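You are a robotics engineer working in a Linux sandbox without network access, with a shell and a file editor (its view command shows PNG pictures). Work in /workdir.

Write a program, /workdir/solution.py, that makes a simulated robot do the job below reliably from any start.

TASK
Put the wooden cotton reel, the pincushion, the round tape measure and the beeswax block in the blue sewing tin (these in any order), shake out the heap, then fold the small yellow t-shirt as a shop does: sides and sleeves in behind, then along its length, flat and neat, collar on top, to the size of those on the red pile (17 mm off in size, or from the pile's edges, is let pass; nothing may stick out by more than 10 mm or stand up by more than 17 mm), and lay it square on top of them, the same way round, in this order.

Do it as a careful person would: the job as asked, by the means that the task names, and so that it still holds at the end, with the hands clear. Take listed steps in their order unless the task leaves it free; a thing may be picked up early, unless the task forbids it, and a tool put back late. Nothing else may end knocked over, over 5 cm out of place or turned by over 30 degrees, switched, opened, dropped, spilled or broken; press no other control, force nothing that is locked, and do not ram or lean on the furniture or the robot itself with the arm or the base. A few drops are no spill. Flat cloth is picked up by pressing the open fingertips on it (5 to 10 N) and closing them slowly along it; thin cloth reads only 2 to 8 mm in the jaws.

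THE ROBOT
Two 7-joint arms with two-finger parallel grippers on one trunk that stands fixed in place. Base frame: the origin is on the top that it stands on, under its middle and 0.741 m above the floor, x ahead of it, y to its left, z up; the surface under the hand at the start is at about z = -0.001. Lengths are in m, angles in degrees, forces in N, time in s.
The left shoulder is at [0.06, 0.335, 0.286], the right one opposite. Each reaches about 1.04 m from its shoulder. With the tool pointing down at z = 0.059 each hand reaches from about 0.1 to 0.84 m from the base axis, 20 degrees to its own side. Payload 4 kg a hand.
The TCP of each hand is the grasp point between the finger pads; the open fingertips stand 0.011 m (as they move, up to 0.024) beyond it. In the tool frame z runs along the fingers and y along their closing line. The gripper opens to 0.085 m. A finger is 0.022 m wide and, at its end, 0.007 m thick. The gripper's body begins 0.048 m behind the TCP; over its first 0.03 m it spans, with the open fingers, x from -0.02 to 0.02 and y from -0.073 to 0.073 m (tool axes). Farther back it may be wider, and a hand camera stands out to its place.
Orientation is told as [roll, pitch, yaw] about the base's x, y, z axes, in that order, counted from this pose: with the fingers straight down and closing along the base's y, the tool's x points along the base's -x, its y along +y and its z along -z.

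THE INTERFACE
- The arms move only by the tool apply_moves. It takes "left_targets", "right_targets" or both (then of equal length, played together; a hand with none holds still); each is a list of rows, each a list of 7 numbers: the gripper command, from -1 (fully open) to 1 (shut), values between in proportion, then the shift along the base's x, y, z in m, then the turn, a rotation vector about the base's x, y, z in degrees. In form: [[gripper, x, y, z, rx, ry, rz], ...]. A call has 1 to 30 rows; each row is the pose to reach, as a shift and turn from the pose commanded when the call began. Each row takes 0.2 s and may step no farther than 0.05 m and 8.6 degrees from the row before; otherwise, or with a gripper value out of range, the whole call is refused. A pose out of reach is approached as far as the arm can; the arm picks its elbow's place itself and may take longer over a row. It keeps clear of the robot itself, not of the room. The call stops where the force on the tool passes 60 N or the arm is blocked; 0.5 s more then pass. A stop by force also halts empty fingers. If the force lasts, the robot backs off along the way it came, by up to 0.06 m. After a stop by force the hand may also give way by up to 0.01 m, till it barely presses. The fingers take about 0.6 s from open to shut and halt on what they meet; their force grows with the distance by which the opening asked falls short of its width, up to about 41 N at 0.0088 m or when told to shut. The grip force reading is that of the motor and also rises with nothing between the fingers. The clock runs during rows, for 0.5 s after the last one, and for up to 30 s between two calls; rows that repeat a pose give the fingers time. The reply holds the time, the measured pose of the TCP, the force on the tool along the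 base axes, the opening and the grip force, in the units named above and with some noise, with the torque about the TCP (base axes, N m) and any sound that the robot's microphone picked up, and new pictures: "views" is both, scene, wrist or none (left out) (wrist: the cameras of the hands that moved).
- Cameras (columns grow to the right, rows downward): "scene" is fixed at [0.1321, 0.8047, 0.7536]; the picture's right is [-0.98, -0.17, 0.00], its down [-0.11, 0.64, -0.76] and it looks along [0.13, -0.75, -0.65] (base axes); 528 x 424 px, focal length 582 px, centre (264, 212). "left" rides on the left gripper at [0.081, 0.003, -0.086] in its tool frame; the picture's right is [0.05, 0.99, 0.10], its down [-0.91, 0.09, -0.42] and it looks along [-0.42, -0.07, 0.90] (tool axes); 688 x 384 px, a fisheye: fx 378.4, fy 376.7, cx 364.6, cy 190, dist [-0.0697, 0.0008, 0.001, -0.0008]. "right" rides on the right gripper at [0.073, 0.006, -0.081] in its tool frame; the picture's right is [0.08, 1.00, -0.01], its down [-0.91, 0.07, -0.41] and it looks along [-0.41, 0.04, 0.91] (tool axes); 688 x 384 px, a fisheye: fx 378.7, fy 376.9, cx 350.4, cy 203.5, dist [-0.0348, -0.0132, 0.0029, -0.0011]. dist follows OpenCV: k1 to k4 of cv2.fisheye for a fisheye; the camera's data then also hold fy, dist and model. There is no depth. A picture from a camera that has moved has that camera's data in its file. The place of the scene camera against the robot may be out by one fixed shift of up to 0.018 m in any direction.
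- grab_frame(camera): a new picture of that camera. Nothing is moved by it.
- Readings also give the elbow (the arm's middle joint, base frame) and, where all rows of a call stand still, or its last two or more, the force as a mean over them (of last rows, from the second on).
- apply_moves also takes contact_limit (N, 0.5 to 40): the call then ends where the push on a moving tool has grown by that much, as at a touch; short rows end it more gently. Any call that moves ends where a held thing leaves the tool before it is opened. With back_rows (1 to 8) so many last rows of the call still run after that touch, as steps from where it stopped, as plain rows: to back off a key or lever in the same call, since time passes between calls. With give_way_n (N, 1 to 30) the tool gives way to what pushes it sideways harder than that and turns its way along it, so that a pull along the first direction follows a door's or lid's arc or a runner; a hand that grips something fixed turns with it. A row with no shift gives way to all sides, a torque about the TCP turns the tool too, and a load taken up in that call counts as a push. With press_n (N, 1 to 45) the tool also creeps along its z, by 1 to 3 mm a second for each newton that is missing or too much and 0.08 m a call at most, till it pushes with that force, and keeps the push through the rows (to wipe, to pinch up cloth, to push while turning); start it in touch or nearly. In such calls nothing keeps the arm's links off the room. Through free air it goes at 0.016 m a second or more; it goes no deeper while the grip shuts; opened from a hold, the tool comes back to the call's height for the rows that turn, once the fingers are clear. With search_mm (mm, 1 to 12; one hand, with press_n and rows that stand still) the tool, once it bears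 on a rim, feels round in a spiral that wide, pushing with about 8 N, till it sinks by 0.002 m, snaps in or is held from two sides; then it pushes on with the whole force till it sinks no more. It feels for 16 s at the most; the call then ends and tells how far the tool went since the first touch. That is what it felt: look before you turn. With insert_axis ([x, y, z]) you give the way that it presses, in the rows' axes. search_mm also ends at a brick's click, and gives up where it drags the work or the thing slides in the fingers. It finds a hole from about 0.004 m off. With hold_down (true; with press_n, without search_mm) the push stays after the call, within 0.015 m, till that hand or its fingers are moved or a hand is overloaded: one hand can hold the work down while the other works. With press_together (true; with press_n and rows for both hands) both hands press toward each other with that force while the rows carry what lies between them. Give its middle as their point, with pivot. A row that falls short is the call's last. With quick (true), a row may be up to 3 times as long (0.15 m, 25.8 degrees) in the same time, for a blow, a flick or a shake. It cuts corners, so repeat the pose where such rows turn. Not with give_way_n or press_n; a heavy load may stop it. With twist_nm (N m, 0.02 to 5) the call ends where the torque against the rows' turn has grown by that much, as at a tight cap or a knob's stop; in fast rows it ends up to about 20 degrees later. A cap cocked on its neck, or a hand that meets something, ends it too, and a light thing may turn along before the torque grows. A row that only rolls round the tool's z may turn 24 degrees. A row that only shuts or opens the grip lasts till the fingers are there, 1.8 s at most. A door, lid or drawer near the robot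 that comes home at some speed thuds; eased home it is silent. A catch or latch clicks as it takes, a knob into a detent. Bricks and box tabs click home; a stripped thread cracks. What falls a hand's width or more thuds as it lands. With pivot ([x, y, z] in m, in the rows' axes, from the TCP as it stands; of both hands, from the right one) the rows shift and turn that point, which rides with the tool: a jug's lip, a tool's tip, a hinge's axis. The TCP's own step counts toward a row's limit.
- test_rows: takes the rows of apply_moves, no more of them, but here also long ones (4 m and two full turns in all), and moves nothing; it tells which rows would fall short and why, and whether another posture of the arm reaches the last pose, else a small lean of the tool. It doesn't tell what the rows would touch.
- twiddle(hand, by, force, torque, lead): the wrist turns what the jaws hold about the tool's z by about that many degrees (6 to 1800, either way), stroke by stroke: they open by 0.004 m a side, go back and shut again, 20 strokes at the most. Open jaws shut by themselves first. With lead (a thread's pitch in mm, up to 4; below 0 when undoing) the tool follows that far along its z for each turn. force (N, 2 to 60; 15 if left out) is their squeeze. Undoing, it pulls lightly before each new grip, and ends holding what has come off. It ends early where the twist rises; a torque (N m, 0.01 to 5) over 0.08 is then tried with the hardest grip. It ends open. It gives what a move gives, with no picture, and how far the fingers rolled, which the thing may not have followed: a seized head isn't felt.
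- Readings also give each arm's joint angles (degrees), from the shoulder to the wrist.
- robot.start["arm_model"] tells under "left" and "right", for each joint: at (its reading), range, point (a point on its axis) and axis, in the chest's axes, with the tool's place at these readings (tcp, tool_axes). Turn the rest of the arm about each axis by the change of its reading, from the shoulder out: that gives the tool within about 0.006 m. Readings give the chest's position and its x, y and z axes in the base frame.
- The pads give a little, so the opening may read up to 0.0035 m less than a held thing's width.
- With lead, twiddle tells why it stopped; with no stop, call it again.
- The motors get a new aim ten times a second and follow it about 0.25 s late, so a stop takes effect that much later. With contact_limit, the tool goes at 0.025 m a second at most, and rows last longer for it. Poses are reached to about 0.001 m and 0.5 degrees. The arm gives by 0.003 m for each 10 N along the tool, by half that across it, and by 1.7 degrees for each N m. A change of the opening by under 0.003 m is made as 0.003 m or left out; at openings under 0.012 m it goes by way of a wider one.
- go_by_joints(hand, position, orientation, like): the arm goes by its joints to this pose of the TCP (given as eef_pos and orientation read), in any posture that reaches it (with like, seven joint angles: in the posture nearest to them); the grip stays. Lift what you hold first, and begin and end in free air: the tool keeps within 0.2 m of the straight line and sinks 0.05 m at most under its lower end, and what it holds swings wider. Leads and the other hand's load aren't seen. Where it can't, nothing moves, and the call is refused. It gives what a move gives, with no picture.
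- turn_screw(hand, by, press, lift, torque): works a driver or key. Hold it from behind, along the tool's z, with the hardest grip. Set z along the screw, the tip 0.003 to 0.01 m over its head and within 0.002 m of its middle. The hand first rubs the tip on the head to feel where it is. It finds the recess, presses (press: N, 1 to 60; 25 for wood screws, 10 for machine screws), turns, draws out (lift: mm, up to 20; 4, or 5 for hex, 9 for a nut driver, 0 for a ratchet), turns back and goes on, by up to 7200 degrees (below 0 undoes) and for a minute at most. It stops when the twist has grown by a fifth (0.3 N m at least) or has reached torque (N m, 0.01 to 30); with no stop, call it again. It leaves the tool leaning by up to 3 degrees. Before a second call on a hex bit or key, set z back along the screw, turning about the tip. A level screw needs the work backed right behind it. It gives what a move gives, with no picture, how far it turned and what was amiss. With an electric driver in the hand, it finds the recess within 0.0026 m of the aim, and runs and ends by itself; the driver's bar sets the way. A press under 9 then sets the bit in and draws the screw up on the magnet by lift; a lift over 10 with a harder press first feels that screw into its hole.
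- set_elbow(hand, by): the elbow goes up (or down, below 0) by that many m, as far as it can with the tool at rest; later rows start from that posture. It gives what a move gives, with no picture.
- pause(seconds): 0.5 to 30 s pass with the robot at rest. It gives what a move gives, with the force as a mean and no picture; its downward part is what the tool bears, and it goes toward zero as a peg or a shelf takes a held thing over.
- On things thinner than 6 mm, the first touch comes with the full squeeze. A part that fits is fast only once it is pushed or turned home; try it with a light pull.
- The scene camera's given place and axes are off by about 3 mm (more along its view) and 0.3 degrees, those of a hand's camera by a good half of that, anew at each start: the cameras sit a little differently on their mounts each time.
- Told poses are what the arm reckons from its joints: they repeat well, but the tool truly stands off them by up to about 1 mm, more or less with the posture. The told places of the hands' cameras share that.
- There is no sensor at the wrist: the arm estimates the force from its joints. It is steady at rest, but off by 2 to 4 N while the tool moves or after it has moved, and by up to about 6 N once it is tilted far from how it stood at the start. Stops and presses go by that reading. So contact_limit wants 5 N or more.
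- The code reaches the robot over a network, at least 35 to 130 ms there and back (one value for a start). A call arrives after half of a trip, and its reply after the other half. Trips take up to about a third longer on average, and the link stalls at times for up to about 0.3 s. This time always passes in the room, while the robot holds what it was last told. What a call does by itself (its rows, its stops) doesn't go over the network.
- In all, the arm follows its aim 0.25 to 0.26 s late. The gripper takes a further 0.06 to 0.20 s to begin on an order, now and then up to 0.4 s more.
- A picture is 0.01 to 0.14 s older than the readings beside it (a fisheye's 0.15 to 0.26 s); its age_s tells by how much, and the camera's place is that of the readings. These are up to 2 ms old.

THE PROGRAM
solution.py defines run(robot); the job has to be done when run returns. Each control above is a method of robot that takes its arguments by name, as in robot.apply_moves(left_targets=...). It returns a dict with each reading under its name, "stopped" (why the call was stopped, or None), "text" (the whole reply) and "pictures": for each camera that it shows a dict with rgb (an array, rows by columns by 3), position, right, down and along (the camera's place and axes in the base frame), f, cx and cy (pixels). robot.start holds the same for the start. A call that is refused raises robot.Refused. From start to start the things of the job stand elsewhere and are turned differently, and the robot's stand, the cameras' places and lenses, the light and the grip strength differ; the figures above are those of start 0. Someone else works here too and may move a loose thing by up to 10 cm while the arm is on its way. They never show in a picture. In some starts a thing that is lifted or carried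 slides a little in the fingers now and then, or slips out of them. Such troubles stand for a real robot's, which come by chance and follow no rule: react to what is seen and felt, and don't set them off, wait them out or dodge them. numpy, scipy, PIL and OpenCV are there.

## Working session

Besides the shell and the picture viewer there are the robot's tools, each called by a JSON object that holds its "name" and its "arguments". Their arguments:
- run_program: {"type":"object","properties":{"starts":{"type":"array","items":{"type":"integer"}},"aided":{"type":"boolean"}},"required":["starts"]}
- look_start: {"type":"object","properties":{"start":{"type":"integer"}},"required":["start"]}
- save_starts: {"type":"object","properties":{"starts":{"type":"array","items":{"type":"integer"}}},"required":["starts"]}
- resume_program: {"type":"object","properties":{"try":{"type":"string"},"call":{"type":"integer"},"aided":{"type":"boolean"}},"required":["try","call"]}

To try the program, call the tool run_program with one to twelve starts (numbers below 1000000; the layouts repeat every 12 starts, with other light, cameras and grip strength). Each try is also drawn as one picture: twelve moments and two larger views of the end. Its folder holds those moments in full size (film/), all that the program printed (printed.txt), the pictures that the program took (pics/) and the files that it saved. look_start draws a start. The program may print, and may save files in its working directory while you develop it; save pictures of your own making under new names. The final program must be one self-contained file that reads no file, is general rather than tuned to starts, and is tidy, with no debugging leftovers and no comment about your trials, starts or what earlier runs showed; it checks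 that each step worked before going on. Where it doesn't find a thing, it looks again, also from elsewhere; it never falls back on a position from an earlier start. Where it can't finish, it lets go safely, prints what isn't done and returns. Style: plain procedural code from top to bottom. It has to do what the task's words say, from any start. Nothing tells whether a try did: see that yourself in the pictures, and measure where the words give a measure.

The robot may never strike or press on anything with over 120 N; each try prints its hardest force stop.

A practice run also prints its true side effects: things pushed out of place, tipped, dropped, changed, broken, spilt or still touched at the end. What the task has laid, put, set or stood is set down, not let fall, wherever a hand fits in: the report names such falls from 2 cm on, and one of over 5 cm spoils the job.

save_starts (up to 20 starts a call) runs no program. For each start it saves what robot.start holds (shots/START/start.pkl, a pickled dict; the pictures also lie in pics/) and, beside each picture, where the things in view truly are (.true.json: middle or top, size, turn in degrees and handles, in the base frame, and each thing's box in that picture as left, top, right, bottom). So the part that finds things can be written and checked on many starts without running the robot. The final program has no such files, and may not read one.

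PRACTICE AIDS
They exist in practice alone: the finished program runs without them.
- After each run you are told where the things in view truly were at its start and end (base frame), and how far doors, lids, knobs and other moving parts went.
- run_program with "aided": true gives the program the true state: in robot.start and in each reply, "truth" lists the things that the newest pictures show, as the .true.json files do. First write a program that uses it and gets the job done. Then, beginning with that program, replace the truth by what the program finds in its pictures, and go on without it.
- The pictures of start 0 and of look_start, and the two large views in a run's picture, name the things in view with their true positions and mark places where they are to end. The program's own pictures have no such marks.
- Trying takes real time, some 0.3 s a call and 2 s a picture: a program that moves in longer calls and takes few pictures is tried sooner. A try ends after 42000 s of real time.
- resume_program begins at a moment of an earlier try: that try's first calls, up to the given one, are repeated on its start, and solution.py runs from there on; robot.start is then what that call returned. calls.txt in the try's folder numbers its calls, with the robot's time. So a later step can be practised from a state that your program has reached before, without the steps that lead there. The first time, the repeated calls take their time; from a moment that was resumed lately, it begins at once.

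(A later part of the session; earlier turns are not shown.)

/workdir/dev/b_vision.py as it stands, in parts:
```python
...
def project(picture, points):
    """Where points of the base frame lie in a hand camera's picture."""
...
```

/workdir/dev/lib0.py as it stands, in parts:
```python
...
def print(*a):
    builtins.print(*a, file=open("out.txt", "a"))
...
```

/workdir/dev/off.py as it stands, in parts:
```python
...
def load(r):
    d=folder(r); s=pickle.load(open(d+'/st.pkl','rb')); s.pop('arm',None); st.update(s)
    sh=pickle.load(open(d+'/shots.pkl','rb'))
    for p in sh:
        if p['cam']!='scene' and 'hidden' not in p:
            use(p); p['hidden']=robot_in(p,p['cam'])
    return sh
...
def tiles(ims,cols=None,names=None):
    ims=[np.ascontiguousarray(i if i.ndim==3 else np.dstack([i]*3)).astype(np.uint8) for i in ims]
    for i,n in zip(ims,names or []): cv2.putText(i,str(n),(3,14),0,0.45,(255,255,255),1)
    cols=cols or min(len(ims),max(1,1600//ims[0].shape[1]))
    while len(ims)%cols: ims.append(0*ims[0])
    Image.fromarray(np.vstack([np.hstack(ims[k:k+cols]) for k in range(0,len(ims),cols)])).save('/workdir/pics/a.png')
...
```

View /workdir/pics/a.png

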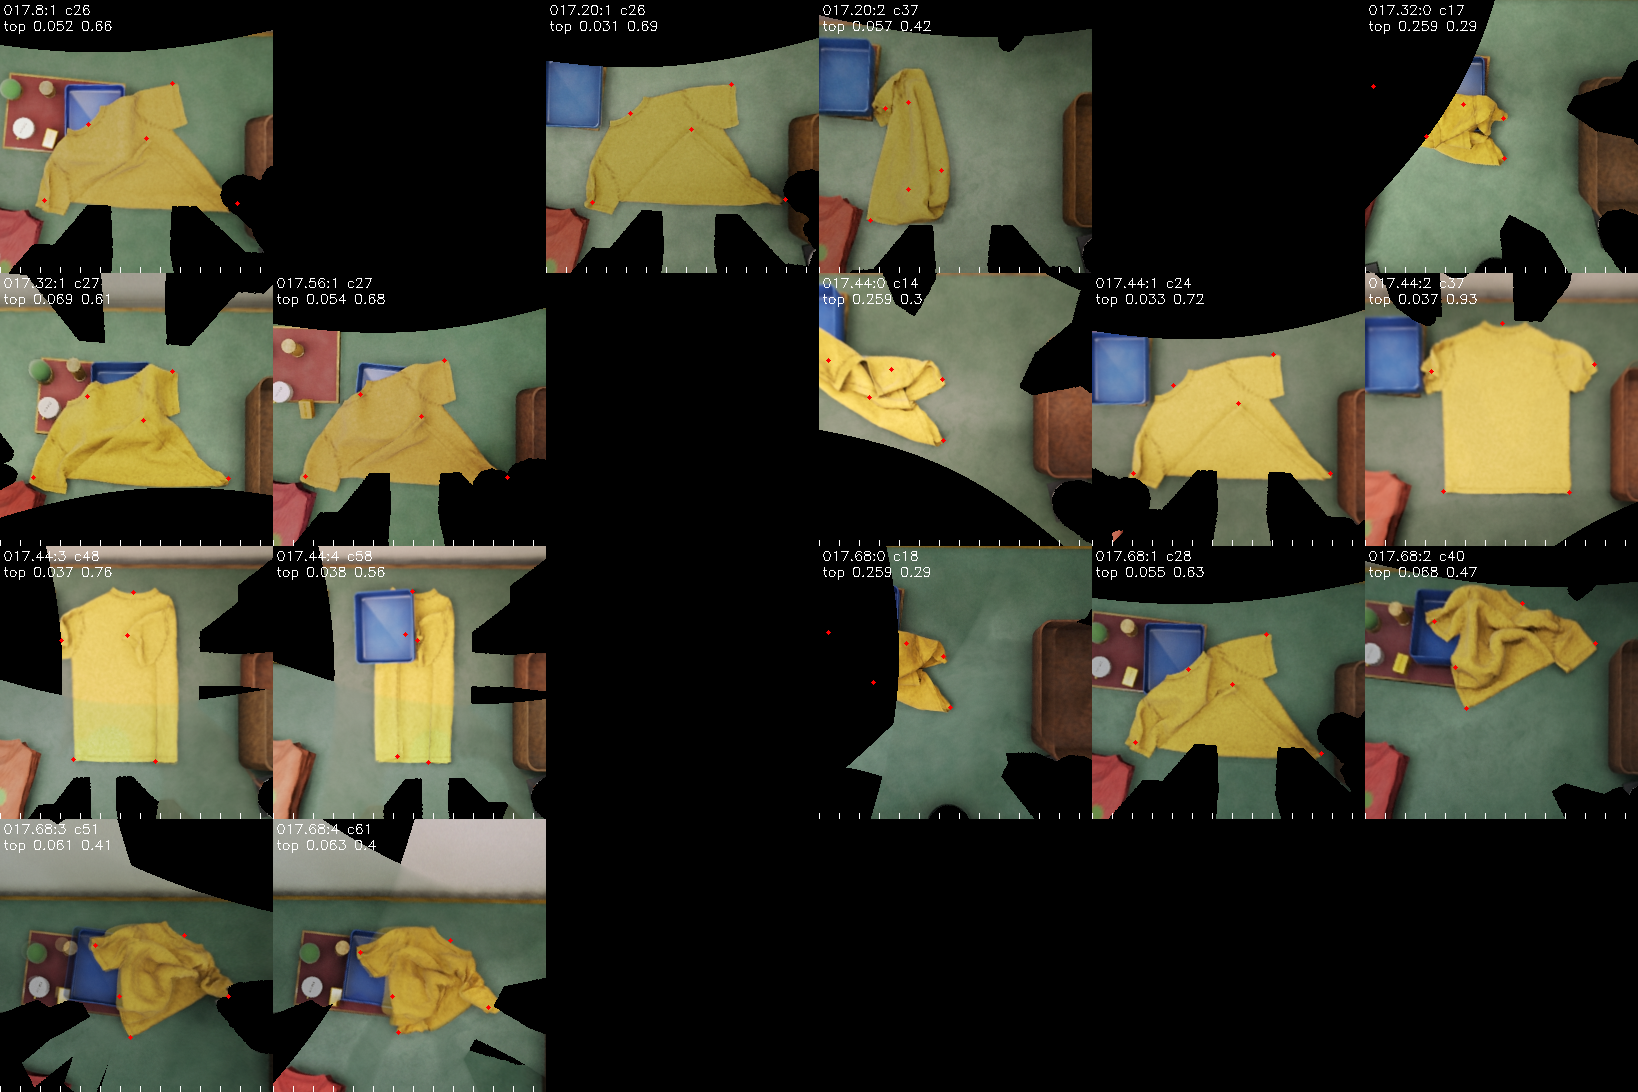

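```bash
cd /workdir && grep -E '^\[(2[5-9]|3[0-2])\]' runs/017_start20/out.txt | cut -c1-330; grep -E '^\[(2[4-9]|30)\]' runs/017_start44/out.txt | cut -c1-330; cat dev/off.py dev/z_dev.py
```

```text
[25] go_by 6s t 93.9 +5.7 | l [0.404 0.038 0.396] lean 18 gap 0.0347 F [-0.1, -2.7, -1.9] q [42, 5, 5, 84, -4, 74, -25]
[26] snap#2 left  top 0.026 open 0.69 own [[0.245, -0.262, 0.0], [0.471, -0.077, 0.01], [0.353, 0.207, 0.009], [0.555, -0.2, -0.001]] neck [0.547, 0.063, -0.003]
[27] go_by 6s t 102.5 +8.6 cpu 0.9 | l [0.471 0.172 0.125] lean 0 gap 0.0347 F [0.8, 0.9, -0.2] q [23, 28, 3, 101, -2, 51, -159]
[28] go_by 3s t 105.8 +3.3 | r [ 0.575 -0.053  0.125] lean 0 gap 0.0347 F [-1.7, -0.8, 0.3] q [27, 45, -2, 68, 2, 67, 61]
[29] apply 2s t 107.0 +1.2 | l [0.471 0.171 0.003] lean 0 gap 0.0399 F [0.4, -0.3, 0.7] q [24, 41, 4, 107, -6, 32, -156] | r [ 0.575 -0.052  0.004] lean 0 gap 0.0399 F [-0.5, 0.1, 2.3] q [28, 54, -1, 75, 1, 51, 62]
[30] apply 29s t 110.1 +3.1 | l [ 0.46   0.156 -0.003] lean 0 gap 0.0023 F [0.7, 1.3, 7.6] q [26, 41, 5, 109, -6, 30, -158] | r [ 0.556 -0.053 -0.003] lean 0 gap 0.0 F [1.8, -1.7, 5.0] q [28, 53, -1, 80, 1, 47, 60]
[31] apply 72s t 117.5 +7.4 | l [0.366 0.09  0.268] lean 0 gap 0.0023 F [0.1, -1.7, 0.5] q [28, 13, -13, 95, 3, 73, -118] | r [ 0.312 -0.13   0.268] lean 0 gap 0.0 F [-0.3, 1.8, 1.9] q [31, 4, -7, 106, 1, 71, 38]
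[32] apply 29s t 120.3 +2.8 | l [0.617 0.029 0.002] lean 0 gap 0.0023 F [1.2, 0.6, 1.0] q [24, 60, -9, 61, 9, 59, -110] | r [ 0.562 -0.192  0.   ] lean 0 gap 0.0 F [-0.8, 0.7, 1.5] q [16, 48, 0, 90, 0, 42, 61]
[24] snap#1 right  top 0.033 open 0.72 own [[0.242, -0.259, 0.003], [0.468, -0.078, 0.016], [0.361, 0.218, 0.023], [0.566, -0.192, 0.008]] neck [0.549, 0.069, 0.001]
[25] go_by 3s t 83.2 +4.2 cpu 0.6 | l [0.448 0.182 0.13 ] lean 0 gap 0.0348 F [-0.4, 0.9, 0.0] q [21, 25, 0, 106, 0, 50, 15]
[26] go_by 5s t 90.4 +7.2 | r [ 0.572 -0.075  0.129] lean 0 gap 0.0348 F [1.5, 0.4, 3.9] q [25, 43, -3, 72, 2, 65, 64]
[27] apply 4s t 91.7 +1.3 | l [0.449 0.181 0.008] lean 0 gap 0.0407 F [-0.4, 1.9, -1.4] q [21, 38, 0, 112, 0, 29, 14] | r [ 0.572 -0.075  0.008] lean 0 gap 0.0396 F [0.7, 0.4, 1.6] q [26, 52, -2, 78, 2, 50, 64]
[28] apply 26s t 94.2 +2.5 | l [0.438 0.165 0.002] lean 0 gap 0.0024 F [-0.3, 4.1, 5.4] q [24, 39, 0, 113, 0, 27, 12] | r [ 0.554 -0.074  0.002] lean 1 gap 0.0029 F [4.3, 0.7, 5.7] q [27, 51, -2, 83, 2, 46, 63]
[29] apply 68s t 101.5 +7.3 | l [0.372 0.112 0.273] lean 0 gap 0.0024 F [-0.8, -0.2, -0.8] q [15, 13, -24, 95, 6, 74, 63] | r [ 0.306 -0.154  0.272] lean 1 gap 0.0029 F [1.3, 1.8, 0.6] q [30, 1, -5, 107, 0, 72, 41]
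[30] apply 29s t 104.4 +2.9 | l [0.623 0.052 0.005] lean 0 gap 0.0024 F [-1.7, 0.9, -0.1] q [19, 61, -17, 62, 17, 60, 68] | r [ 0.557 -0.215  0.004] lean 1 gap 0.0029 F [1.4, -1.0, 1.0] q [13, 47, 1, 92, -1, 42, 64]
"""offline access to the solution's functions"""
import sys,pickle,glob,os,json
from PIL import Image
for _f in ('a_motion','b_vision','c_room','d_things','e_cloth'):
    if os.path.exists(f'/workdir/dev/{_f}.py'): exec(compile(open(f'/workdir/dev/{_f}.py').read(),f'/workdir/dev/{_f}.py','exec'))
np.set_printoptions(precision=3,suppress=True,linewidth=200)
_s=pickle.load(open('/workdir/shots/0/start.pkl','rb')); read_arms(_s)
def folder(r): return sorted(glob.glob('/workdir/runs/'+r.replace('.','_start')) or glob.glob(f'/workdir/runs/{r}*'))[-1]
def load(r):
    d=folder(r); s=pickle.load(open(d+'/st.pkl','rb')); s.pop('arm',None); st.update(s)
    sh=pickle.load(open(d+'/shots.pkl','rb'))
    for p in sh:
        if p['cam']!='scene' and 'hidden' not in p:
            use(p); p['hidden']=robot_in(p,p['cam'])
    return sh
def use(p):
    st['now']=p['reading']; st['gap']=p.get('gap') or {h:jaw(h) for h in HANDS}
def tiles(ims,cols=None,names=None):
    ims=[np.ascontiguousarray(i if i.ndim==3 else np.dstack([i]*3)).astype(np.uint8) for i in ims]
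    for i,n in zip(ims,names or []): cv2.putText(i,str(n),(3,14),0,0.45,(255,255,255),1)
    cols=cols or min(len(ims),max(1,1600//ims[0].shape[1]))
    while len(ims)%cols: ims.append(0*ims[0])
    Image.fromarray(np.vstack([np.hstack(ims[k:k+cols]) for k in range(0,len(ims),cols)])).save('/workdir/pics/a.png')
def rgb_map(ps,frame,reach,h):
    return np.dstack([from_above(ps,lambda p:p['rgb'][...,i],frame,reach,h)[0] for i in range(3)]).astype(np.uint8)


# ======== development harness
import builtins, pickle, time, traceback
np.set_printoptions(precision=3, suppress=True, linewidth=200)
DEV = dict(n=0, shots=[], log=[], t0=time.time(), cpu=time.process_time())
def log(*a):
    with open('out.txt', 'a') as f: builtins.print(*a, file=f)
def keep():
    DEV.setdefault('states', {})[DEV['n']] = pickle.dumps({k: v for k, v in st.items() if k not in ('robot', 'now', 'arm')})
def command(name, **arguments):
    t = time.time(); t0 = st['now']['t']; cpu = time.process_time() - DEV['cpu']
    r = st['now'] = getattr(st['robot'], name)(**arguments)
    DEV['n'] += 1; DEV['cpu'] = time.process_time()
    hands = [h for h in HANDS if h + '_targets' in arguments or arguments.get('hand') == h]
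    s = f"[{DEV['n']}] {name[:5]} {time.time()-t:.0f}s t {r['t']} +{r['t']-t0:.1f}" + (f' cpu {cpu:.1f}' if cpu > 0.5 else '')
    for h in hands: s += f" | {h[0]} {pose(h)[0]} lean {np.degrees(np.arccos(min(1,-pose(h)[1][2,2]))):.0f} gap {r[h+'_finger_gap']} F {r[h+'_ft_force']} q {[round(x) for x in r[h+'_joint angles']]}"
    log(s)
    for l in r['text'].split('\n'):
        if l and not l.startswith(('t:', 'left_', 'right_', 'chest', 'left joints allow', 'right joints allow', 'truth', 'hardest', 'stops so')): log('    !!', l[:200])
    return r
def snap(*cams, tag=''):
    for c in cams:
        r = st['robot'].grab_frame(camera=c)
        DEV['n'] += 1
        DEV['shots'].append(dict(r['pictures'][c], cam=c, tag=tag, call=DEV['n'], truth=r.get('truth'), gap=dict(st['gap']), reading={k: v for k, v in st['now'].items() if k not in ('pictures', 'text', 'truth')}))
        tr = [x for x in r.get('truth') or [] if 'yellow' in x['name']]
        if tr: DEV['shirt'] = tr[0]
        log(f"[{DEV['n']}] snap#{len(DEV['shots'])-1} {c} {tag}", *[f"top {x['top_z']} open {x['lies_open']} own {x['own_corners']} neck {x['neck']}" for x in tr[:1] if c == cams[-1]])
    return DEV['shots'][-1]
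def look(hand):
    p = snap(hand); p['hidden'] = robot_in(p, hand); return p
_view = view
def view(points, **options):
    ps = _view(points, **options)
    for p in ps: p.update(group=DEV['n'], mid=points.mean(0), level=max(0.008, points[0, 2] - st['table_z']))
    return ps
def dev_finish():
    pickle.dump(DEV['shots'], open('shots.pkl', 'wb'))
    pickle.dump({k: v for k, v in st.items() if k not in ('robot', 'now')}, open('st.pkl', 'wb'))
    log('real total', round(time.time() - DEV['t0']))
def run(robot):
    st.update(robot=robot, now=robot.start, boxes={})
    st['gap'] = {h: (0.0 if jaw(h) < 0.02 else jaw(h)) for h in HANDS}
    read_arms(robot.start if 'arm_model' in robot.start else ARM0)
    read_cameras(robot.start if robot.start['t'] == 0 else {'pictures': {h: snap(h) for h in HANDS}})
    try: main()
    except Exception: log(traceback.format_exc())
    finally: dev_finish()
```

```bash
cd /workdir && cat dev/a_motion.py dev/b_vision.py
```

```text
import itertools

import cv2
import numpy as np
from scipy import ndimage, optimize
from scipy.spatial.transform import Rotation

HANDS = ('left', 'right')
OTHER = {'left': 'right', 'right': 'left'}
UP = np.array([0.0, 0.0, 1.0])
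WIDEST = 0.085                      # opening of the jaws
TIP = 0.024                         # from the TCP to the shut fingertips
WRIST = 0.31                        # from the wrist joint to the TCP
UPPER_ARM, FOREARM = 0.421, 0.314
TABLE = (1.45, 0.80)                # along the back wall, and out from it
SHELF_DEPTH, SHELF_HEIGHT = 0.34, 0.785
BRACKET_HEIGHT = 0.655
BARRED = 1000.0                     # the cost of what can't be done

st = {}                             # the robot, its newest readings and what has been found


class Failed(Exception):
    """A step could not be done."""


# ---------------------------------------------------------------- geometry

def length(v):
    return np.linalg.norm(v, axis=-1)


def unit(v):
    return np.asarray(v, float) / (np.linalg.norm(v, axis=-1, keepdims=True) + 1e-12)


def heading(degrees):
    a = np.radians(degrees)
    return np.stack([np.cos(a), np.sin(a), 0 * a], -1)


def bearing(v):
    return np.degrees(np.arctan2(v[..., 1], v[..., 0]))


def wrap(degrees, period=360.0):
    return (degrees + period / 2) % period - period / 2


def at(point, height=0.0):
    """The place at this height above the table."""
    return np.array([point[0], point[1], st['table_z'] + height])


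def turn(vector):
    return Rotation.from_rotvec(vector, degrees=True).as_matrix()


def turn_between(first, second):
    return Rotation.from_matrix(second @ first.T).as_rotvec(degrees=True)


def tool(facing, lean=0.0, toward=0.0):
    """Tool axes: fingers down with the camera on the side `facing`, then leant to point `toward`."""
    return turn(lean * heading(toward - 90)) @ np.column_stack([heading(facing), heading(facing - 90), -UP])


def into(frame, points):
    """Points of the base frame as seen from a frame (x, y, yaw) on the table."""
    return (np.asarray(points)[..., :2] - frame[:2]) @ heading(frame[2] + np.array([0, 90]))[:, :2].T


def out_of(frame, points, height=0.0):
    """Points given in a frame (x, y, yaw) on the table, as places in the base frame."""
    return at(frame, height) + np.asarray(points, float) @ heading(frame[2] + np.array([0, 90]))


# ---------------------------------------------------------------- the arms' model

def pose(hand):
    """The place of the fingertips and the tool's axes."""
    axes = Rotation.from_euler('xyz', st['now'][hand + '_orientation'], degrees=True).as_matrix() @ tool(180)
    return st['now'][hand + '_eef_pos'] + TIP * axes[:, 2], axes


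def joints(hand):
    return np.array(st['now'][hand + '_joint angles'], float)


def holds(hand):
    return st['gap'][hand] == 0


def shoulder(hand):
    return st['arm'][hand]['shoulder']


def read_arms(start):
    st['arm'] = {}
    for hand in HANDS:
        arm = st['arm'][hand] = {key: np.array(value, float) for key, value in start['arm_model'][hand].items()}
        points = np.vstack([arm['point'], arm['tcp'] + TIP * arm['tool_axes'][2]]) + start['chest position']
        arm.update(foot=points[0], link=np.diff(points, axis=0), shoulder=np.r_[points[0, :2], points[1, 2]],
                   cross=np.cross(np.eye(3), unit(arm['axis'])[:, None]))


def kinematics(hand, q):
    """Fingertips, tool axes, and a point and the direction of each joint's axis, for any number of postures."""
    arm = st['arm'][hand]
    a = np.radians(q - arm['at'])[..., None, None]
    turns = np.eye(3) + np.sin(a) * arm['cross'] + (1 - np.cos(a)) * (arm['cross'] @ arm['cross'])
    for i in range(1, 7):
        turns[..., i, :, :] = turns[..., i - 1, :, :] @ turns[..., i, :, :]
    links = (turns @ arm['link'][..., None])[..., 0]
    ends = arm['foot'] + np.cumsum(links, -2)
    return ends[..., 6, :], turns[..., 6, :, :] @ arm['tool_axes'].T, ends - links, (turns @ arm['axis'][..., None])[..., 0]


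def settle(hand, q, tip, axes, free=np.ones(7)):
    """Joint angles for poses by the least change from q, as the arm finds them, and whether they get there."""
    for _ in range(9):
        now, now_axes, points, directions = kinematics(hand, q)
        spin = axes @ np.swapaxes(now_axes, -1, -2)
        error = np.concatenate([tip - now, 0.5 * (spin - np.swapaxes(spin, -1, -2))[..., [2, 0, 1], [1, 2, 0]]], -1)
        there = (np.abs(error).max(-1) < 0.001) & (np.trace(spin, axis1=-1, axis2=-2) > 2)
        if there.all():
            break
        columns = np.concatenate([np.cross(directions, now[..., None, :] - points), directions], -1) * free[:, None]
        square = np.swapaxes(columns, -1, -2) @ columns + 1e-5 * np.eye(6)
        change = np.degrees(columns @ np.linalg.solve(square, error[..., None]))[..., 0]
        q = q + change * np.minimum(1, 25 / (np.abs(change).max(-1, keepdims=True) + 1e-9))
    return q, there


def postures(hand, tip, axes, twist):
    """Elbow-up joint angles for a row of poses, with the upper arm twisted as given, and whether they get there."""
    wrist = tip - (TIP + WRIST) * axes[:, :, 2] - shoulder(hand)
    span = np.clip(length(wrist), 0.2, 0.73)
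    lift = np.arccos((UPPER_ARM ** 2 + span ** 2 - FOREARM ** 2) / (2 * UPPER_ARM * span))
    q = np.zeros((len(axes), 7))
    q[:, 0] = bearing(wrist) * st['arm'][hand]['axis'][0, 2]
    q[:, 1] = np.degrees(np.arccos(unit(wrist)[:, 2]) - lift)
    q[:, 3] = np.degrees(np.arccos((span ** 2 - UPPER_ARM ** 2 - FOREARM ** 2) / (2 * UPPER_ARM * FOREARM)))
    _, straight, _, directions = kinematics(hand, q)
    m = np.swapaxes(straight, 1, 2) @ axes
    angles = np.degrees([np.arctan2(m[:, 1, 2], m[:, 0, 2]), np.arccos(np.clip(m[:, 2, 2], -1, 1)), np.arctan2(m[:, 2, 1], -m[:, 2, 0])]).T
    angles = np.where(np.abs(angles[:, :1]) > 110, wrap(angles * [1, -1, 1] + [180, 0, 180]), angles)
    q[:, 4:] = angles * np.sign((directions[:, 4:] @ straight)[:, [0, 1, 2], [2, 1, 2]])
    for part in (0.5, 1):
        q[:, 2] = part * twist
        q, there = settle(hand, q, tip, axes, free=np.array([1, 1, 0, 1, 1, 1, 1]))
    return wrap(q), there


def joint_room(hand, q):
    """Degrees to the nearest end of a joint, or to a nearly straight elbow."""
    limits = st['arm'][hand]['range']
    return np.minimum(np.minimum(q - limits[:, 0], limits[:, 1] - q).min(-1), np.abs(q[..., 3]) - 10)


def arm_balls(hand, q):
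    """The arm as balls (x, y, z, radius): pedestal, upper arm, forearm, hand and fingers."""
    tip, axes, points, _ = kinematics(hand, q)
    top, elbow, wrist, gap = shoulder(hand), points[..., 3:4, :], points[..., 5:6, :], st['gap'][hand]
    parts = [(0, 0, -0.274, 0.045), (0, 0, -0.224, 0.042), (0, 0, -0.174, 0.042), (0, 0, -0.129, 0.042),
             (0.055, 0.02, -0.184, 0.03), (0.055, -0.02, -0.184, 0.03), (0.083, 0, -0.117, 0.024), (-0.045, 0, -0.144, 0.02)]
    for side in (-1, 1):
        parts += [(0, side * (0.035 + 0.22 * gap), -0.09, 0.02), (0, side * (0.015 + gap / 2), -0.052, 0.016),
                  (0, side * (0.004 + gap / 2), -0.019, 0.011)]
    parts = np.array(parts)
    centres = np.concatenate([top + 0 * elbow - np.array([0.25, 0.19, 0.13, 0.07, 0])[:, None] * UP,
                              top + np.linspace(0.2, 1, 5)[:, None] * (elbow - top),
                              elbow + np.linspace(0.25, 1, 4)[:, None] * (wrist - elbow),
                              tip[..., None, :] + parts[:, :3] @ np.swapaxes(axes, -1, -2)], -2)
    radii = np.r_[[0.05] * 4, 0.068, 0.058, 0.05, 0.05, 0.055, 0.062, 0.054, 0.046, 0.045, 0.052, parts[:, 3]]
    return np.concatenate([centres, radii[:, None] + 0 * centres[..., :1]], -1)


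def ball_gap(some, others):
    a, b = some[..., :3], others[..., :3]
    squares = (a * a).sum(-1)[..., None] + (b * b).sum(-1)[..., None, :] - 2 * a @ np.swapaxes(b, -1, -2)
    return (np.sqrt(np.abs(squares)) - some[..., None, 3] - others[..., None, :, 3]).min((-1, -2))


MAST = np.array([(0, 0, 0.03, 0.055), (0.025, 0, 0.09, 0.038), (-0.05, 0, 0.105, 0.035), (-0.085, 0, 0.11, 0.035)]
                + [(-0.005 - 0.2 * z, 0, 0.11 + z, 0.02) for z in np.arange(0.03, 0.9, 0.03)])


def room_gap(balls):
    """The least distance of an arm from the walls, the shelf, the table, what stands on it and its own pedestal."""
    moving = balls[..., 5:, :]
    along, out = np.moveaxis(into(st['table'], moving), -1, 0)
    height, radius = moving[..., 2] - st['table_z'], moving[..., 3]
    shelf = np.hypot(np.maximum(out - SHELF_DEPTH, 0), np.maximum(SHELF_HEIGHT - height, 0))
    strut = BRACKET_HEIGHT + (SHELF_HEIGHT - BRACKET_HEIGHT) * out / 0.28
    bracket = np.hypot(np.minimum(np.abs(along - 0.015), np.abs(along - TABLE[0] + 0.015)),
                       np.maximum.reduce([0.9 * (strut - height), out - 0.28, 0 * out]))
    gaps = [along, out, shelf, bracket]
    for frame, size in st['boxes'].values():
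        beside = length(np.maximum(np.abs(into(frame, moving)) - np.array(size[:2]) / 2, 0))
        gaps.append(np.hypot(beside, np.maximum(height - size[2], 0)))
    return np.minimum.reduce([(np.minimum.reduce(gaps) - radius).min(-1), (height - radius)[..., :-6].min(-1),
                              ball_gap(moving, MAST), ball_gap(balls[..., 15:, :], balls[..., :7, :])])


# ---------------------------------------------------------------- planning

LEANS = np.array([np.zeros(3)] + [lean * heading(side) for lean in (8, 16, 25, 35, 46, 58, 72, 86) for side in range(0, 360, 30)])


def cut_up(paths, step, swing):
    """Each hand's waypoints (place, axes, a size) with so many put between that no step or turn is too large."""
    result = {hand: [path[0]] for hand, path in paths.items()}
    for k in range(1, max(map(len, paths.values()))):
        legs = {hand: (result[hand][-1], path[min(k, len(path) - 1)]) for hand, path in paths.items()}
        turns = {hand: turn_between(a[1], b[1]) for hand, (a, b) in legs.items()}
        count = int(np.ceil(max(max(length(b[0] - a[0]) / step, length(turns[hand]) / swing, 1) for hand, (a, b) in legs.items())))
        for hand, (a, b) in legs.items():
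            result[hand] += [(a[0] + f * (b[0] - a[0]), turn(f * turns[hand]) @ a[1], (1 - f) * abs(a[2]) + f * abs(b[2]))
                             for f in np.arange(1, count) / count] + [b]
    return result


def strain(hand, q, there, other):
    """The cost of postures: it grows near joint ends, near the room and near the other arm's balls."""
    balls = arm_balls(hand, q)
    gap, room = np.minimum(room_gap(balls), ball_gap(balls, other)), joint_room(hand, q)
    return ((np.clip(0.03 - gap, 0, 0.1) / 0.01) ** 2 + (np.clip(15 - room, 0, 30) / 6) ** 2
            + (np.clip(20 - np.abs(q[..., 5]), 0, 20) / 12) ** 2 + BARRED * (~there | (gap < 0.004) | (room < 2.5)))


def best_leans(hand, nodes, others, anew):
    """The cheapest way to lean one tool along its nodes (place, axes, lean allowed): cost, axes and postures.

    An allowance below zero keeps the closing line level, so that both fingertips touch together.
    """
    layers = []
    for (tip, wanted, slack), other in zip(nodes, others):
        leans = LEANS[(length(LEANS) <= abs(slack) + 0.5) & ((slack > 0) | (np.abs(LEANS[:, 0]) < 0.1))]
        axes, own = wanted @ turn(leans), 2 * (length(leans) / max(abs(slack), 1)) ** 2
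        if layers:
            total = cost[:, None] + 8 * length(layers[-1][0][:, None, :, 2] - axes[:, :, 2]) ** 2
            back = total.argmin(0)
            q, there = settle(hand, layers[-1][1][back], tip, axes)
            cost = total.min(0) + own + strain(hand, q, there, other) + (np.abs(q - layers[-1][1][back]).max(1) / 40) ** 4
        elif anew:
            twist = np.repeat([0, 25, -25, 55, -55], len(axes))
            axes, back = np.tile(axes, (5, 1, 1)), None
            q, there = postures(hand, tip, axes, twist)
            cost = np.tile(own, 5) + (twist / 60) ** 2 + strain(hand, q, there, other)
        else:
            axes, q, back, cost = pose(hand)[1][None], joints(hand)[None], None, np.zeros(1)
        layers.append((axes, q, back))
    best, chosen = cost.argmin(), []
    for axes, q, back in layers[::-1]:
        chosen.insert(0, (axes[best], q[best]))
        best = None if back is None else back[best]
    return cost.min(), [axes for axes, _ in chosen], np.array([q for _, q in chosen])


def plan(paths, anew=False):
    """Leans and postures for waypoints (place, axes, lean allowed); `anew` leaves the first posture free."""
    nodes = cut_up(paths, 0.09, 30)
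    count = len(next(iter(nodes.values())))
    balls = {hand: [arm_balls(hand, joints(hand))[:5 if hand in paths or anew and not holds(hand) else None]] * count
             for hand in HANDS}
    result = {'cost': {}, 'path': {}, 'q': {}}
    for hand in list(paths) * len(paths):
        result['cost'][hand], axes, result['q'][hand] = best_leans(hand, nodes[hand], balls[OTHER[hand]], anew)
        result['path'][hand] = [(node[0], a) for node, a in zip(nodes[hand], axes)]
        balls[hand] = arm_balls(hand, result['q'][hand])
    return dict(result, cost=sum(result['cost'].values()))


def cheapest(plans):
    return min(plans, key=lambda one: one['cost'])


def half_turned(path):
    return [(tip, axes * [-1, -1, 1], slack) for tip, axes, slack in path]


def plan_either_way(paths):
    """The best plan from a free posture, with each tool as given or half a turn round."""
    choices = [[(plan({hand: way}, True)['cost'], hand, way) for way in (path, half_turned(path))] for hand, path in paths.items()]
    best = {'cost': np.inf}
    for choice in sorted(itertools.product(*choices), key=lambda choice: sum(c[0] for c in choice)):
        if sum(c[0] for c in choice) < best['cost'] - 1:
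            best = cheapest([best, plan({hand: way for _, hand, way in choice}, True)])
    return best


# ---------------------------------------------------------------- moving

def command(name, **arguments):
    st['now'] = getattr(st['robot'], name)(**arguments)
    return st['now']


def jaw(hand):
    return st['now'][hand + '_finger_gap']


def force(hand):
    return np.array(st['now'][hand + '_ft_force'])


def grip_value(gap):
    return float(np.clip(1 - 2 * gap / WIDEST, -1, 1))


def check_rows(rows):
    """Refuse rows in which an arm would fall short or come to touch something."""
    balls = {hand: arm_balls(hand, joints(hand)) for hand in HANDS}
    for hand in rows:
        angles = [joints(hand)]
        for tip, axes, _ in rows[hand][1:]:
            q, there = settle(hand, angles[-1], tip, axes)
            if not there or joint_room(hand, q) < min(0, joint_room(hand, angles[0])):
                raise Failed('the %s arm does not reach' % hand)
            angles.append(q)
        balls[hand] = arm_balls(hand, np.array(angles))
    gaps = np.minimum.reduce([room_gap(balls[hand]) for hand in rows] + [ball_gap(*balls.values())])
    if gaps.min() < min(0, gaps[0]) - 0.004:
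        raise Failed('an arm has no room for its move')


def move(paths, pace=0.045, rest=0, **options):
    """Go along waypoints (fingertips, axes, opening; None keeps one), `pace` metres a row; False if stopped."""
    full = {}
    for hand, path in paths.items():
        full[hand] = [(*pose(hand), st['gap'][hand])]
        for given in path:
            full[hand].append(tuple(old if new is None else new for old, new in zip(full[hand][-1], (*given, None, None))))
    rows = cut_up(full, pace, 24 if options.get('quick') else 8)
    check_rows(rows)
    rows = {hand: [(tip - TIP * axes[:, 2], axes, gap) for tip, axes, gap in row + row[-1:] * rest] for hand, row in rows.items()}
    for first in range(0, len(next(iter(rows.values()))) - 1, 30):
        targets = {}
        for hand, row in rows.items():
            (origin, origin_axes, _), *part = row[first:first + 31]
            targets[hand + '_targets'] = [[grip_value(gap), *(p - origin), *turn_between(origin_axes, axes)] for p, axes, gap in part]
            st['gap'][hand] = float(part[-1][2])
        if command('apply_moves', **targets, **options)['stopped']:
            return False
    return True


def upright(hand):
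    """The tool's axes without its lean."""
    axes = pose(hand)[1]
    return turn(unit(np.cross(axes[:, 2], -UP)) * np.degrees(np.arccos(np.clip(-axes[2, 2], -1, 1)))) @ axes


def carry(paths, **options):
    """Go along waypoints (fingertips, axes, lean allowed), leaning the tools as the arms need."""
    best = plan({hand: [(pose(hand)[0], upright(hand), 90)] + path for hand, path in paths.items()})
    return move({hand: path[1:] for hand, path in best['path'].items()}, **options)


def joint_line_is_free(hand, first, second, other, floor):
    parts = np.linspace(0, 1, 3 + int(np.abs(second - first)[:6].max() / 4 + abs(second - first)[6] / 20))[1:-1]
    balls = arm_balls(hand, first + parts[:, None] * (second - first))
    return (min(room_gap(balls).min(), ball_gap(balls, other).min()) >= floor[0]
            and (balls[:, 13:, 2] - balls[:, 13:, 3]).min() >= floor[1])


def joint_route(hand, goal):
    """Postures that lead to the goal by straight lines in the joints; None if no way is found."""
    now = joints(hand)
    other = arm_balls(OTHER[hand], joints(OTHER[hand]))
    ends = arm_balls(hand, np.array([now, goal]))
    if ball_gap(ends[1], other) < 0:
        return None
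    floor = (min(0.014, room_gap(ends).min(), ball_gap(ends, other).min()) - 0.002,
             min(st['table_z'] + 0.14, (ends[:, 13:, 2] - ends[:, 13:, 3]).min()) - 0.01)
    if joint_line_is_free(hand, now, goal, other, floor):
        return [goal]
    chance = np.random.default_rng(0)
    spread = np.linspace(5, 50, 400)[:, None] * [1, 0.6, 1, 0.6, 0.5, 0.6, 0.3]
    vias = now + chance.uniform(0.2, 0.8, spread.shape) * (goal - now) + chance.normal(0, spread)
    for via in vias[(joint_room(hand, vias) > 4) & (room_gap(arm_balls(hand, vias)) > 0.012)]:
        if joint_line_is_free(hand, now, via, other, floor) and joint_line_is_free(hand, via, goal, other, floor):
            return [via, goal]
    return None


def go_to_posture(hand, goal):
    """Take an empty hand through free air to these joint angles; False if no way is found."""
    route = joint_route(hand, goal)
    while route:
        tip, axes, _, _ = kinematics(hand, route[0])
        orientation = Rotation.from_matrix(axes @ tool(180).T).as_euler('xyz', degrees=True)
        try:
            command('go_by_joints', hand=hand, position=(tip - TIP * axes[:, 2]).tolist(),
                    orientation=orientation.tolist(), like=route[0].tolist())
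        except st['robot'].Refused:
            if np.abs(route[0] - joints(hand)).max() < 15:
                return False
            route.insert(0, (route[0] + joints(hand)) / 2)
            continue
        if st['now']['stopped']:
            raise Failed('the %s arm was stopped on its way' % hand)
        route.pop(0)
    return route is not None


def make_way(hand, balls):
    """Park an empty hand well clear of these balls, unless it is so already."""
    if holds(hand) or ball_gap(arm_balls(hand, joints(hand))[6:], balls) > 0.035:
        return
    side, far, high = (np.ravel(a) for a in np.meshgrid(np.arange(-170, 171, 10), (0.27, 0.35, 0.45), (0.17, 0.3)))
    tips = at(shoulder(hand)) + far[:, None] * heading(side) + high[:, None] * UP
    q, there = postures(hand, tips, np.array([tool(s) for s in side]), 0)
    q[:, 6] = np.clip(joints(hand)[6], -150, 150)
    cost = (strain(hand, q, there, arm_balls(OTHER[hand], joints(OTHER[hand]))) + np.abs(q - joints(hand)).max(1) / 30
            + (np.clip(0.08 - ball_gap(arm_balls(hand, q)[:, 6:], balls), 0, 1) / 0.015) ** 2)
    if not any(go_to_posture(hand, q[i]) for i in np.argsort(cost)[:4] if cost[i] < BARRED):
        raise Failed('the %s arm finds no place to wait' % hand)


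def begin(best):
    """Take the empty hands to where a plan begins, and an idle hand out of its way."""
    if best['cost'] >= BARRED:
        raise Failed('the arms do not reach')
    waiting = {hand: q[0] for hand, q in best['q'].items()}
    for hand in set(HANDS) - set(waiting):
        make_way(hand, arm_balls(OTHER[hand], best['q'][OTHER[hand]]).reshape(-1, 4))
    for _ in range(4):
        for hand in list(waiting):
            if go_to_posture(hand, waiting[hand]):
                del waiting[hand]
        if not waiting:
            return
        hand = next(iter(waiting))
        make_way(OTHER[hand], arm_balls(hand, np.linspace(joints(hand), waiting[hand], 8)).reshape(-1, 4))
        waiting = {h: best['q'][h][0] for h in (hand, OTHER[hand]) if h in best['q']}
    raise Failed('the arms find no way')


# ---------------------------------------------------------------- pictures

CELL = 0.002                        # a pixel of the map of the table


def project(picture, points):
    """Where points of the base frame lie in a hand camera's picture."""
    offset = np.asarray(points) - picture['position']
    x, y, z = offset @ picture['right'], offset @ picture['down'], offset @ picture['along']
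    radius = np.hypot(x, y) + 1e-9
    angle = np.minimum(np.arctan2(radius, z), 1.35)
    scale = angle * np.polyval([*picture['dist'][::-1], 1], angle * angle) / radius
    return np.stack([picture['cx'] + picture['f'] * x * scale, picture['cy'] + picture['fy'] * y * scale], -1)


def rays(picture, pixels):
    """The directions in which a hand camera sees these pixels."""
    flat = (np.asarray(pixels, float) - [picture['cx'], picture['cy']]) / [picture['f'], picture['fy']]
    angle = length(flat)
    for _ in range(8):
        angle = length(flat) / np.polyval([*picture['dist'][::-1], 1], angle * angle)
    across = unit(flat) @ np.array([picture['right'], picture['down']])
    return across * np.sin(angle)[..., None] + np.cos(angle)[..., None] * picture['along']


def on_level(picture, pixels, height):
    """Where these pixels lie if they are at this height above the table."""
    directions = rays(picture, pixels)
    return picture['position'] + directions * (st['table_z'] + height - picture['position'][2]) / np.minimum(directions[..., 2:], -0.01)


def robot_in(picture, hand):
    """The pixels that the robot's own parts hide."""
    hidden = np.zeros(picture['rgb'].shape[:2], np.uint8)
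    tip, axes = pose(hand)
    half = jaw(hand) / 2
    for side in (-1, 1):
        finger = [(x, side * y, z) for x in (-0.014, 0.014) for y, z in
                  ((half - 0.002, 0.002), (half + 0.01, 0.002), (half - 0.002, -0.055), (half + 0.024, -0.05))]
        knuckle = [(x, side * y, z) for x in (-0.022, 0.022) for y, z in
                   ((half - 0.002, -0.04), (half + 0.022, -0.04), (0, -0.1), (half + 0.035, -0.1))]
        for part in (finger, knuckle):
            cv2.fillConvexPoly(hidden, cv2.convexHull(project(picture, tip + part @ axes.T).astype(np.int32)), 1)
    links = [arm_balls(hand, joints(hand))[:12], arm_balls(OTHER[hand], joints(OTHER[hand]))]
    balls = np.vstack([MAST, *links, *((link[1:] + link[:-1]) / 2 for link in links)])
    sight = unit(balls[:, :3] - picture['position'])
    across = unit(np.cross(sight, [0.3, 0.5, 0.8]))
    rings = heading(np.arange(0, 360, 30))[:, :2] @ np.stack([across, np.cross(sight, across)], 1)
    for ring in project(picture, balls[:, None, :3] + rings * (balls[:, None, 3:] + 0.008))[sight @ picture['along'] > 0.2]:
        cv2.fillConvexPoly(hidden, ring.astype(np.int32), 1)
    return hidden > 0


def look(hand):
    """A new picture from a hand's camera."""
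    picture = dict(st['robot'].grab_frame(camera=hand)['pictures'][hand])
    picture['hidden'] = robot_in(picture, hand)
    return picture


def colours(picture):
    return np.moveaxis(cv2.GaussianBlur(picture['rgb'].astype(np.float32), (0, 0), 0.8) + 1, -1, 0)


def yellowness(picture):
    red, green, blue = colours(picture)
    return (np.minimum(red, green) - blue) / (np.maximum(red, green) + 40)


def sample(picture, values, points):
    """The values that a picture has at a grid of points, and how well it shows each of them."""
    pixels = project(picture, points).astype(np.float32)
    clear = cv2.distanceTransform(np.pad(~picture['hidden'][1:-1, 1:-1], 1).astype(np.uint8), cv2.DIST_L2, 3)
    steep = np.clip(unit(picture['position'] - points)[..., 2], 0, 1)
    weight = cv2.remap(np.clip((clear - 1) / 10, 0, 1), pixels, None, cv2.INTER_LINEAR) * steep ** 6
    return cv2.remap(values.astype(np.float32), pixels, None, cv2.INTER_LINEAR), weight


def from_above(pictures, measure, frame, reach, height):
    """A map round a frame of what `measure` finds in the pictures, and where the map is known."""
    steps = np.arange(-reach, reach + CELL / 2, CELL)
    points = out_of(frame, np.stack(np.meshgrid(steps, steps, indexing='ij'), -1), height)
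    values, weights = np.moveaxis([sample(picture, measure(picture), points) for picture in pictures], 1, 0)
    return (values * weights).sum(0) / (weights.sum(0) + 1e-9), weights.sum(0) > 1e-4


def read_cameras(start):
    """Each hand camera's data in its tool's frame, counted from the fingertips."""
    st['camera'] = {}
    for hand in HANDS:
        picture, (tip, axes) = start['pictures'][hand], pose(hand)
        st['camera'][hand] = dict(picture, position=(picture['position'] - tip) @ axes,
                                  **{key: picture[key] @ axes for key in ('right', 'down', 'along')})


def in_sight(hand, q, points):
    """For each posture, which points the camera would see above the fingers and past the other arm and the mast."""
    camera, (tip, axes, _, _) = st['camera'][hand], kinematics(hand, q)
    pixels = project(camera, (points - tip[:, None]) @ axes)
    lowest = project(camera, [0.014, 0, 0])[1] - 6
    framed = (pixels > 8).all(-1) & (pixels < [camera['rgb'].shape[1] - 8, lowest]).all(-1)
    eye = (tip + axes @ camera['position'])[:, None]
    balls = np.vstack([MAST, arm_balls(OTHER[hand], joints(OTHER[hand])), arm_balls(hand, joints(hand))[:5]])
    to_balls, sight = balls[:, :3] - eye, points - eye
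    along = np.clip(unit(sight) @ np.swapaxes(to_balls, 1, 2), 0, length(sight)[..., None])
    return framed & ((to_balls ** 2).sum(-1)[:, None] - along ** 2 > (balls[:, 3] + 0.012) ** 2).all(-1), sight


def view(points, heights=(0.42, 0.52, 0.6), most=3):
    """Pictures by the empty hands that together show these points from above."""
    pictures, wanted = [], np.ones(len(points), bool)
    while len(pictures) < most and wanted.mean() > 0.02:
        middle, choices = points[wanted].mean(0), []
        aside = np.vstack([np.zeros(3), *(far * heading(np.arange(0, 360, 45)) for far in (0.1, 0.22))])
        eyes = np.array([at(middle + shift, height) for shift in aside for height in heights for _ in range(12)])
        for hand in (hand for hand in HANDS if not holds(hand)):
            camera = st['camera'][hand]
            axes = np.tile([tool(facing) for facing in st['table'][2] + np.arange(0, 360, 30)], (len(eyes) // 12, 1, 1))
            swing = np.cross(axes @ rays(camera, [camera['cx'], 0.68 * camera['cy']]), unit(middle - eyes))
            axes = turn(unit(swing) * np.degrees(np.arcsin(length(swing)))[:, None]) @ axes
            q, there = postures(hand, eyes - axes @ camera['position'], axes, 0)
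            cost = strain(hand, q, there, arm_balls(OTHER[hand], joints(OTHER[hand]))) + np.abs(q - joints(hand)).max(1) / 60
            q, cost = np.vstack([joints(hand), q[cost < BARRED]]), np.r_[-1, cost[cost < BARRED]]
            seen, sight = in_sight(hand, q, points)
            cost += 40 * (1 - seen * np.abs(unit(sight)[..., 2]))[:, wanted].mean(1) + 10 * length(sight).mean(1)
            choices.append((cost.min(), hand, q[cost.argmin()], seen[cost.argmin()]))
        _, hand, q, seen = min(choices)
        if pictures and not (seen & wanted).any():
            break
        if np.abs(q - joints(hand)).max() > 1:
            go_to_posture(hand, q)
        pictures.append(look(hand))
        wanted &= ~seen
    return pictures


def patch(frame, low, high, height=0.0):
    """A grid of places that covers a rectangle given in a frame."""
    return out_of(frame, np.reshape(np.stack(np.meshgrid(*np.linspace(low, high, 8).T), -1), (-1, 2)), height)


def disc(radius):
    return cv2.getStructuringElement(cv2.MORPH_ELLIPSE, (2 * radius + 1, 2 * radius + 1))


def outline_of(mask):
    """The outline of a map's largest blob, anticlockwise from above, in the map's frame; None if there is none."""
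    contours, _ = cv2.findContours(mask.astype(np.uint8), cv2.RETR_EXTERNAL, cv2.CHAIN_APPROX_NONE)
    if not contours:
        return None
    return (max(contours, key=cv2.contourArea)[:, 0, ::-1] - (len(mask) - 1) / 2) * CELL


def area(outline):
    return cv2.contourArea(outline.astype(np.float32))


def filled(outline, reach):
    mask = np.zeros((int(2 * reach / CELL + 1.5),) * 2, np.uint8)
    return cv2.fillPoly(mask, [np.round((np.asarray(outline)[:, ::-1] + reach) / CELL).astype(np.int32)], 1) > 0


def overlap(first, second):
    """The share that two outlines have in common."""
    first, second = filled(first, 0.4), filled(second, 0.4)
    return (first & second).sum() / max((first | second).sum(), 1)
```

```bash
cd /workdir && cat > dev/crop.py <<'E'
exec(open('/workdir/dev/off.py').read())
ims=[];names=[]
for s in map(int,sys.argv[1:]):
    S=pickle.load(open(f'/workdir/shots/{s}/start.pkl','rb'))
    for cam in ('left','right'):
        fs=glob.glob(f'/workdir/shots/{s}/pics/*{cam}*.true.json')
        tr=json.load(open(fs[0])); tr=tr if isinstance(tr,list) else tr.get('things',tr)
        b=[t for t in tr if t['name']=='mending board']
        if not b: continue
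        p=S['pictures'][cam]; c=project(p,np.array(b[0]['middle']))
        if not(60<c[0]<630 and 20<c[1]<300): continue
        im=cv2.getRectSubPix(np.ascontiguousarray(p['rgb']),(300,220),(float(c[0]),float(c[1])))
        ims.append(cv2.resize(im,None,fx=1.33,fy=1.33,interpolation=cv2.INTER_CUBIC)); names.append(f'{s}{cam[0]}')
tiles(ims[:16],4,names)
E
python3 dev/crop.py 0 1 2 3 4 5 6 7 8 9 10 11 12 16 19 20 24 28; cat dev/mk.py dev/b.sh; python3 - <<'E'
import json,glob
print(json.dumps(json.load(open(glob.glob('/workdir/shots/8/pics/*scene*.true.json')[0])))[:2500])
E
```

```text
import sys,pickle,glob,json,numpy as np,os
keys={}
if os.path.exists('dev/keys.pkl'): keys=pickle.load(open('dev/keys.pkl','rb'))
for f in glob.glob('shots/*/start.pkl'):
    n=int(f.split('/')[1])
    if n in [v[0] for v in keys.values()]: continue
    s=pickle.load(open(f,'rb'))
    zt=[t['foot_top_z'][0] for c in ('scene','left','right') for t in json.load(open(f'shots/{n}/pics/000_{c}.true.json'))['things'] if t['name']=='mending board'][0]
    keys[tuple(s['left_eef_pos'][:2])]=(n,zt)
pickle.dump(keys,open('dev/keys.pkl','wb'))
L=pickle.load(open('dev/layouts.pkl','rb'))
lay={i:([float(x) for x in B-(0.17*u if i==5 else 0)]+[float(a+90)],{k:(t['centre'][:2]+[t['yaw']],t['size'][:2]+[t['foot_top_z'][1]-T['mending board']['foot_top_z'][0]]) for k,t in T.items() if k in('mending board','blue sewing tin','dark willow basket','wicker basket','folded red t-shirt')}) for i,(a,B,u,v,T) in L.items()}
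src=''.join(open(f).read() for f in sys.argv[1:])
src+=f"\nKEYS={keys!r}\nLAY={lay!r}\ndef which():\n    p=np.array(st['robot'].start['left_eef_pos'][:2]); return KEYS[min(KEYS,key=lambda k:np.abs(p-k).sum())]\n"
s=pickle.load(open('shots/0/start.pkl','rb'))
src+=f"ARM0={ {k:s[k] for k in ('arm_model','chest position')}!r}\n"
open('solution.py','w').write(src); compile(src,'s','exec')
#!/bin/bash
cd /workdir; python3 dev/mk.py dev/a_motion.py dev/b_vision.py dev/e_cloth.py dev/z_dev.py dev/z_exp.py dev/e.py
for s in "$@"; do echo -n "$s: "; python3 dev/fake.py ${s//,/ } | cut -c1-80; grep -E "cost|Error|Failed|line .* in " /tmp/dry/out.txt | sed 's/|.*//; s/File.*py", //' | tr '\n' ';' | cut -c1-420; echo; done
{"time_s": 0.0, "things": [{"name": "wooden cotton reel", "centre": [0.518, -0.006, 0.032], "size": [0.032, 0.032, 0.042], "yaw": -38.0, "tilt": 0, "foot_top_z": [0.011, 0.053], "box": [128, 243, 150, 271]}, {"name": "blue sewing tin inside", "top": [0.421, -0.092, 0.015], "size": [0.13, 0.16], "yaw": 76.0}, {"name": "pincushion", "centre": [0.519, 0.073, 0.031], "size": [0.048, 0.048, 0.04], "yaw": 48.0, "tilt": 0, "foot_top_z": [0.011, 0.051], "box": [95, 275, 126, 306]}, {"name": "round tape measure", "centre": [0.454, 0.085, 0.02], "size": [0.05, 0.05, 0.018], "yaw": 134.0, "tilt": 0, "foot_top_z": [0.011, 0.029], "box": [121, 299, 152, 330]}, {"name": "beeswax block", "centre": [0.406, 0.021, 0.021], "size": [0.045, 0.028, 0.02], "yaw": -32.0, "tilt": 0, "foot_top_z": [0.011, 0.031], "box": [169, 283, 193, 313]}, {"name": "small yellow t-shirt", "centre": [0.178, -0.023, 0.032], "corners": [[0.301, 0.021, 0.011], [0.225, 0.077, 0.002], [0.076, -0.092, 0.003], [0.123, -0.122, 0.004]], "top_z": 0.111, "own_corners": [[0.179, -0.104, 0.001], [0.174, -0.031, 0.001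], [0.283, 0.022, 0.001], [0.098, -0.076, 0.001]], "lies_open": 0.21, "neck": [0.205, 0.061, 0.006], "box": [232, 291, 381, 389]}, {"name": "blue sewing tin", "centre": [0.421, -0.092, 0.029], "size": [0.14, 0.17, 0.035], "yaw": 76.0, "tilt": 0, "foot_top_z": [0.011, 0.046], "box": [154, 200, 267, 299]}, {"name": "mending board", "centre": [0.451, -0.027, 0.006], "size": [0.29, 0.19, 0.011], "yaw": -110.0, "tilt": 0, "foot_top_z": [0.0, 0.011], "box": [82, 238, 271, 356]}, {"name": "folded red t-shirt", "centre": [0.273, 0.348, 0.031], "size": [0.189, 0.229, 0.021], "yaw": -115.0, "tilt": 0, "foot_top_z": [0.021, 0.042]}, {"name": "folded red t-shirt", "centre": [0.271, 0.339, 0.01], "size": [0.189, 0.229, 0.021], "yaw": -117.0, "tilt": 0, "foot_top_z": [-0.002, 0.022]}, {"name": "dark willow basket", "centre": [0.268, -0.4, 0.038], "size": [0.3, 0.23, 0.075], "yaw": -14.0, "tilt": 0, "foot_top_z": [0.0, 0.075], "box": [269, 106, 434, 251]}]}Traceback (most recent call last):
  File "/workdir/dev/crop.py", line 10, in <module>
    p=S['pictures'][cam]; c=project(p,np.array(b[0]['middle']))
                                               ~~~~^^^^^^^^^^
KeyError: 'middle'
```

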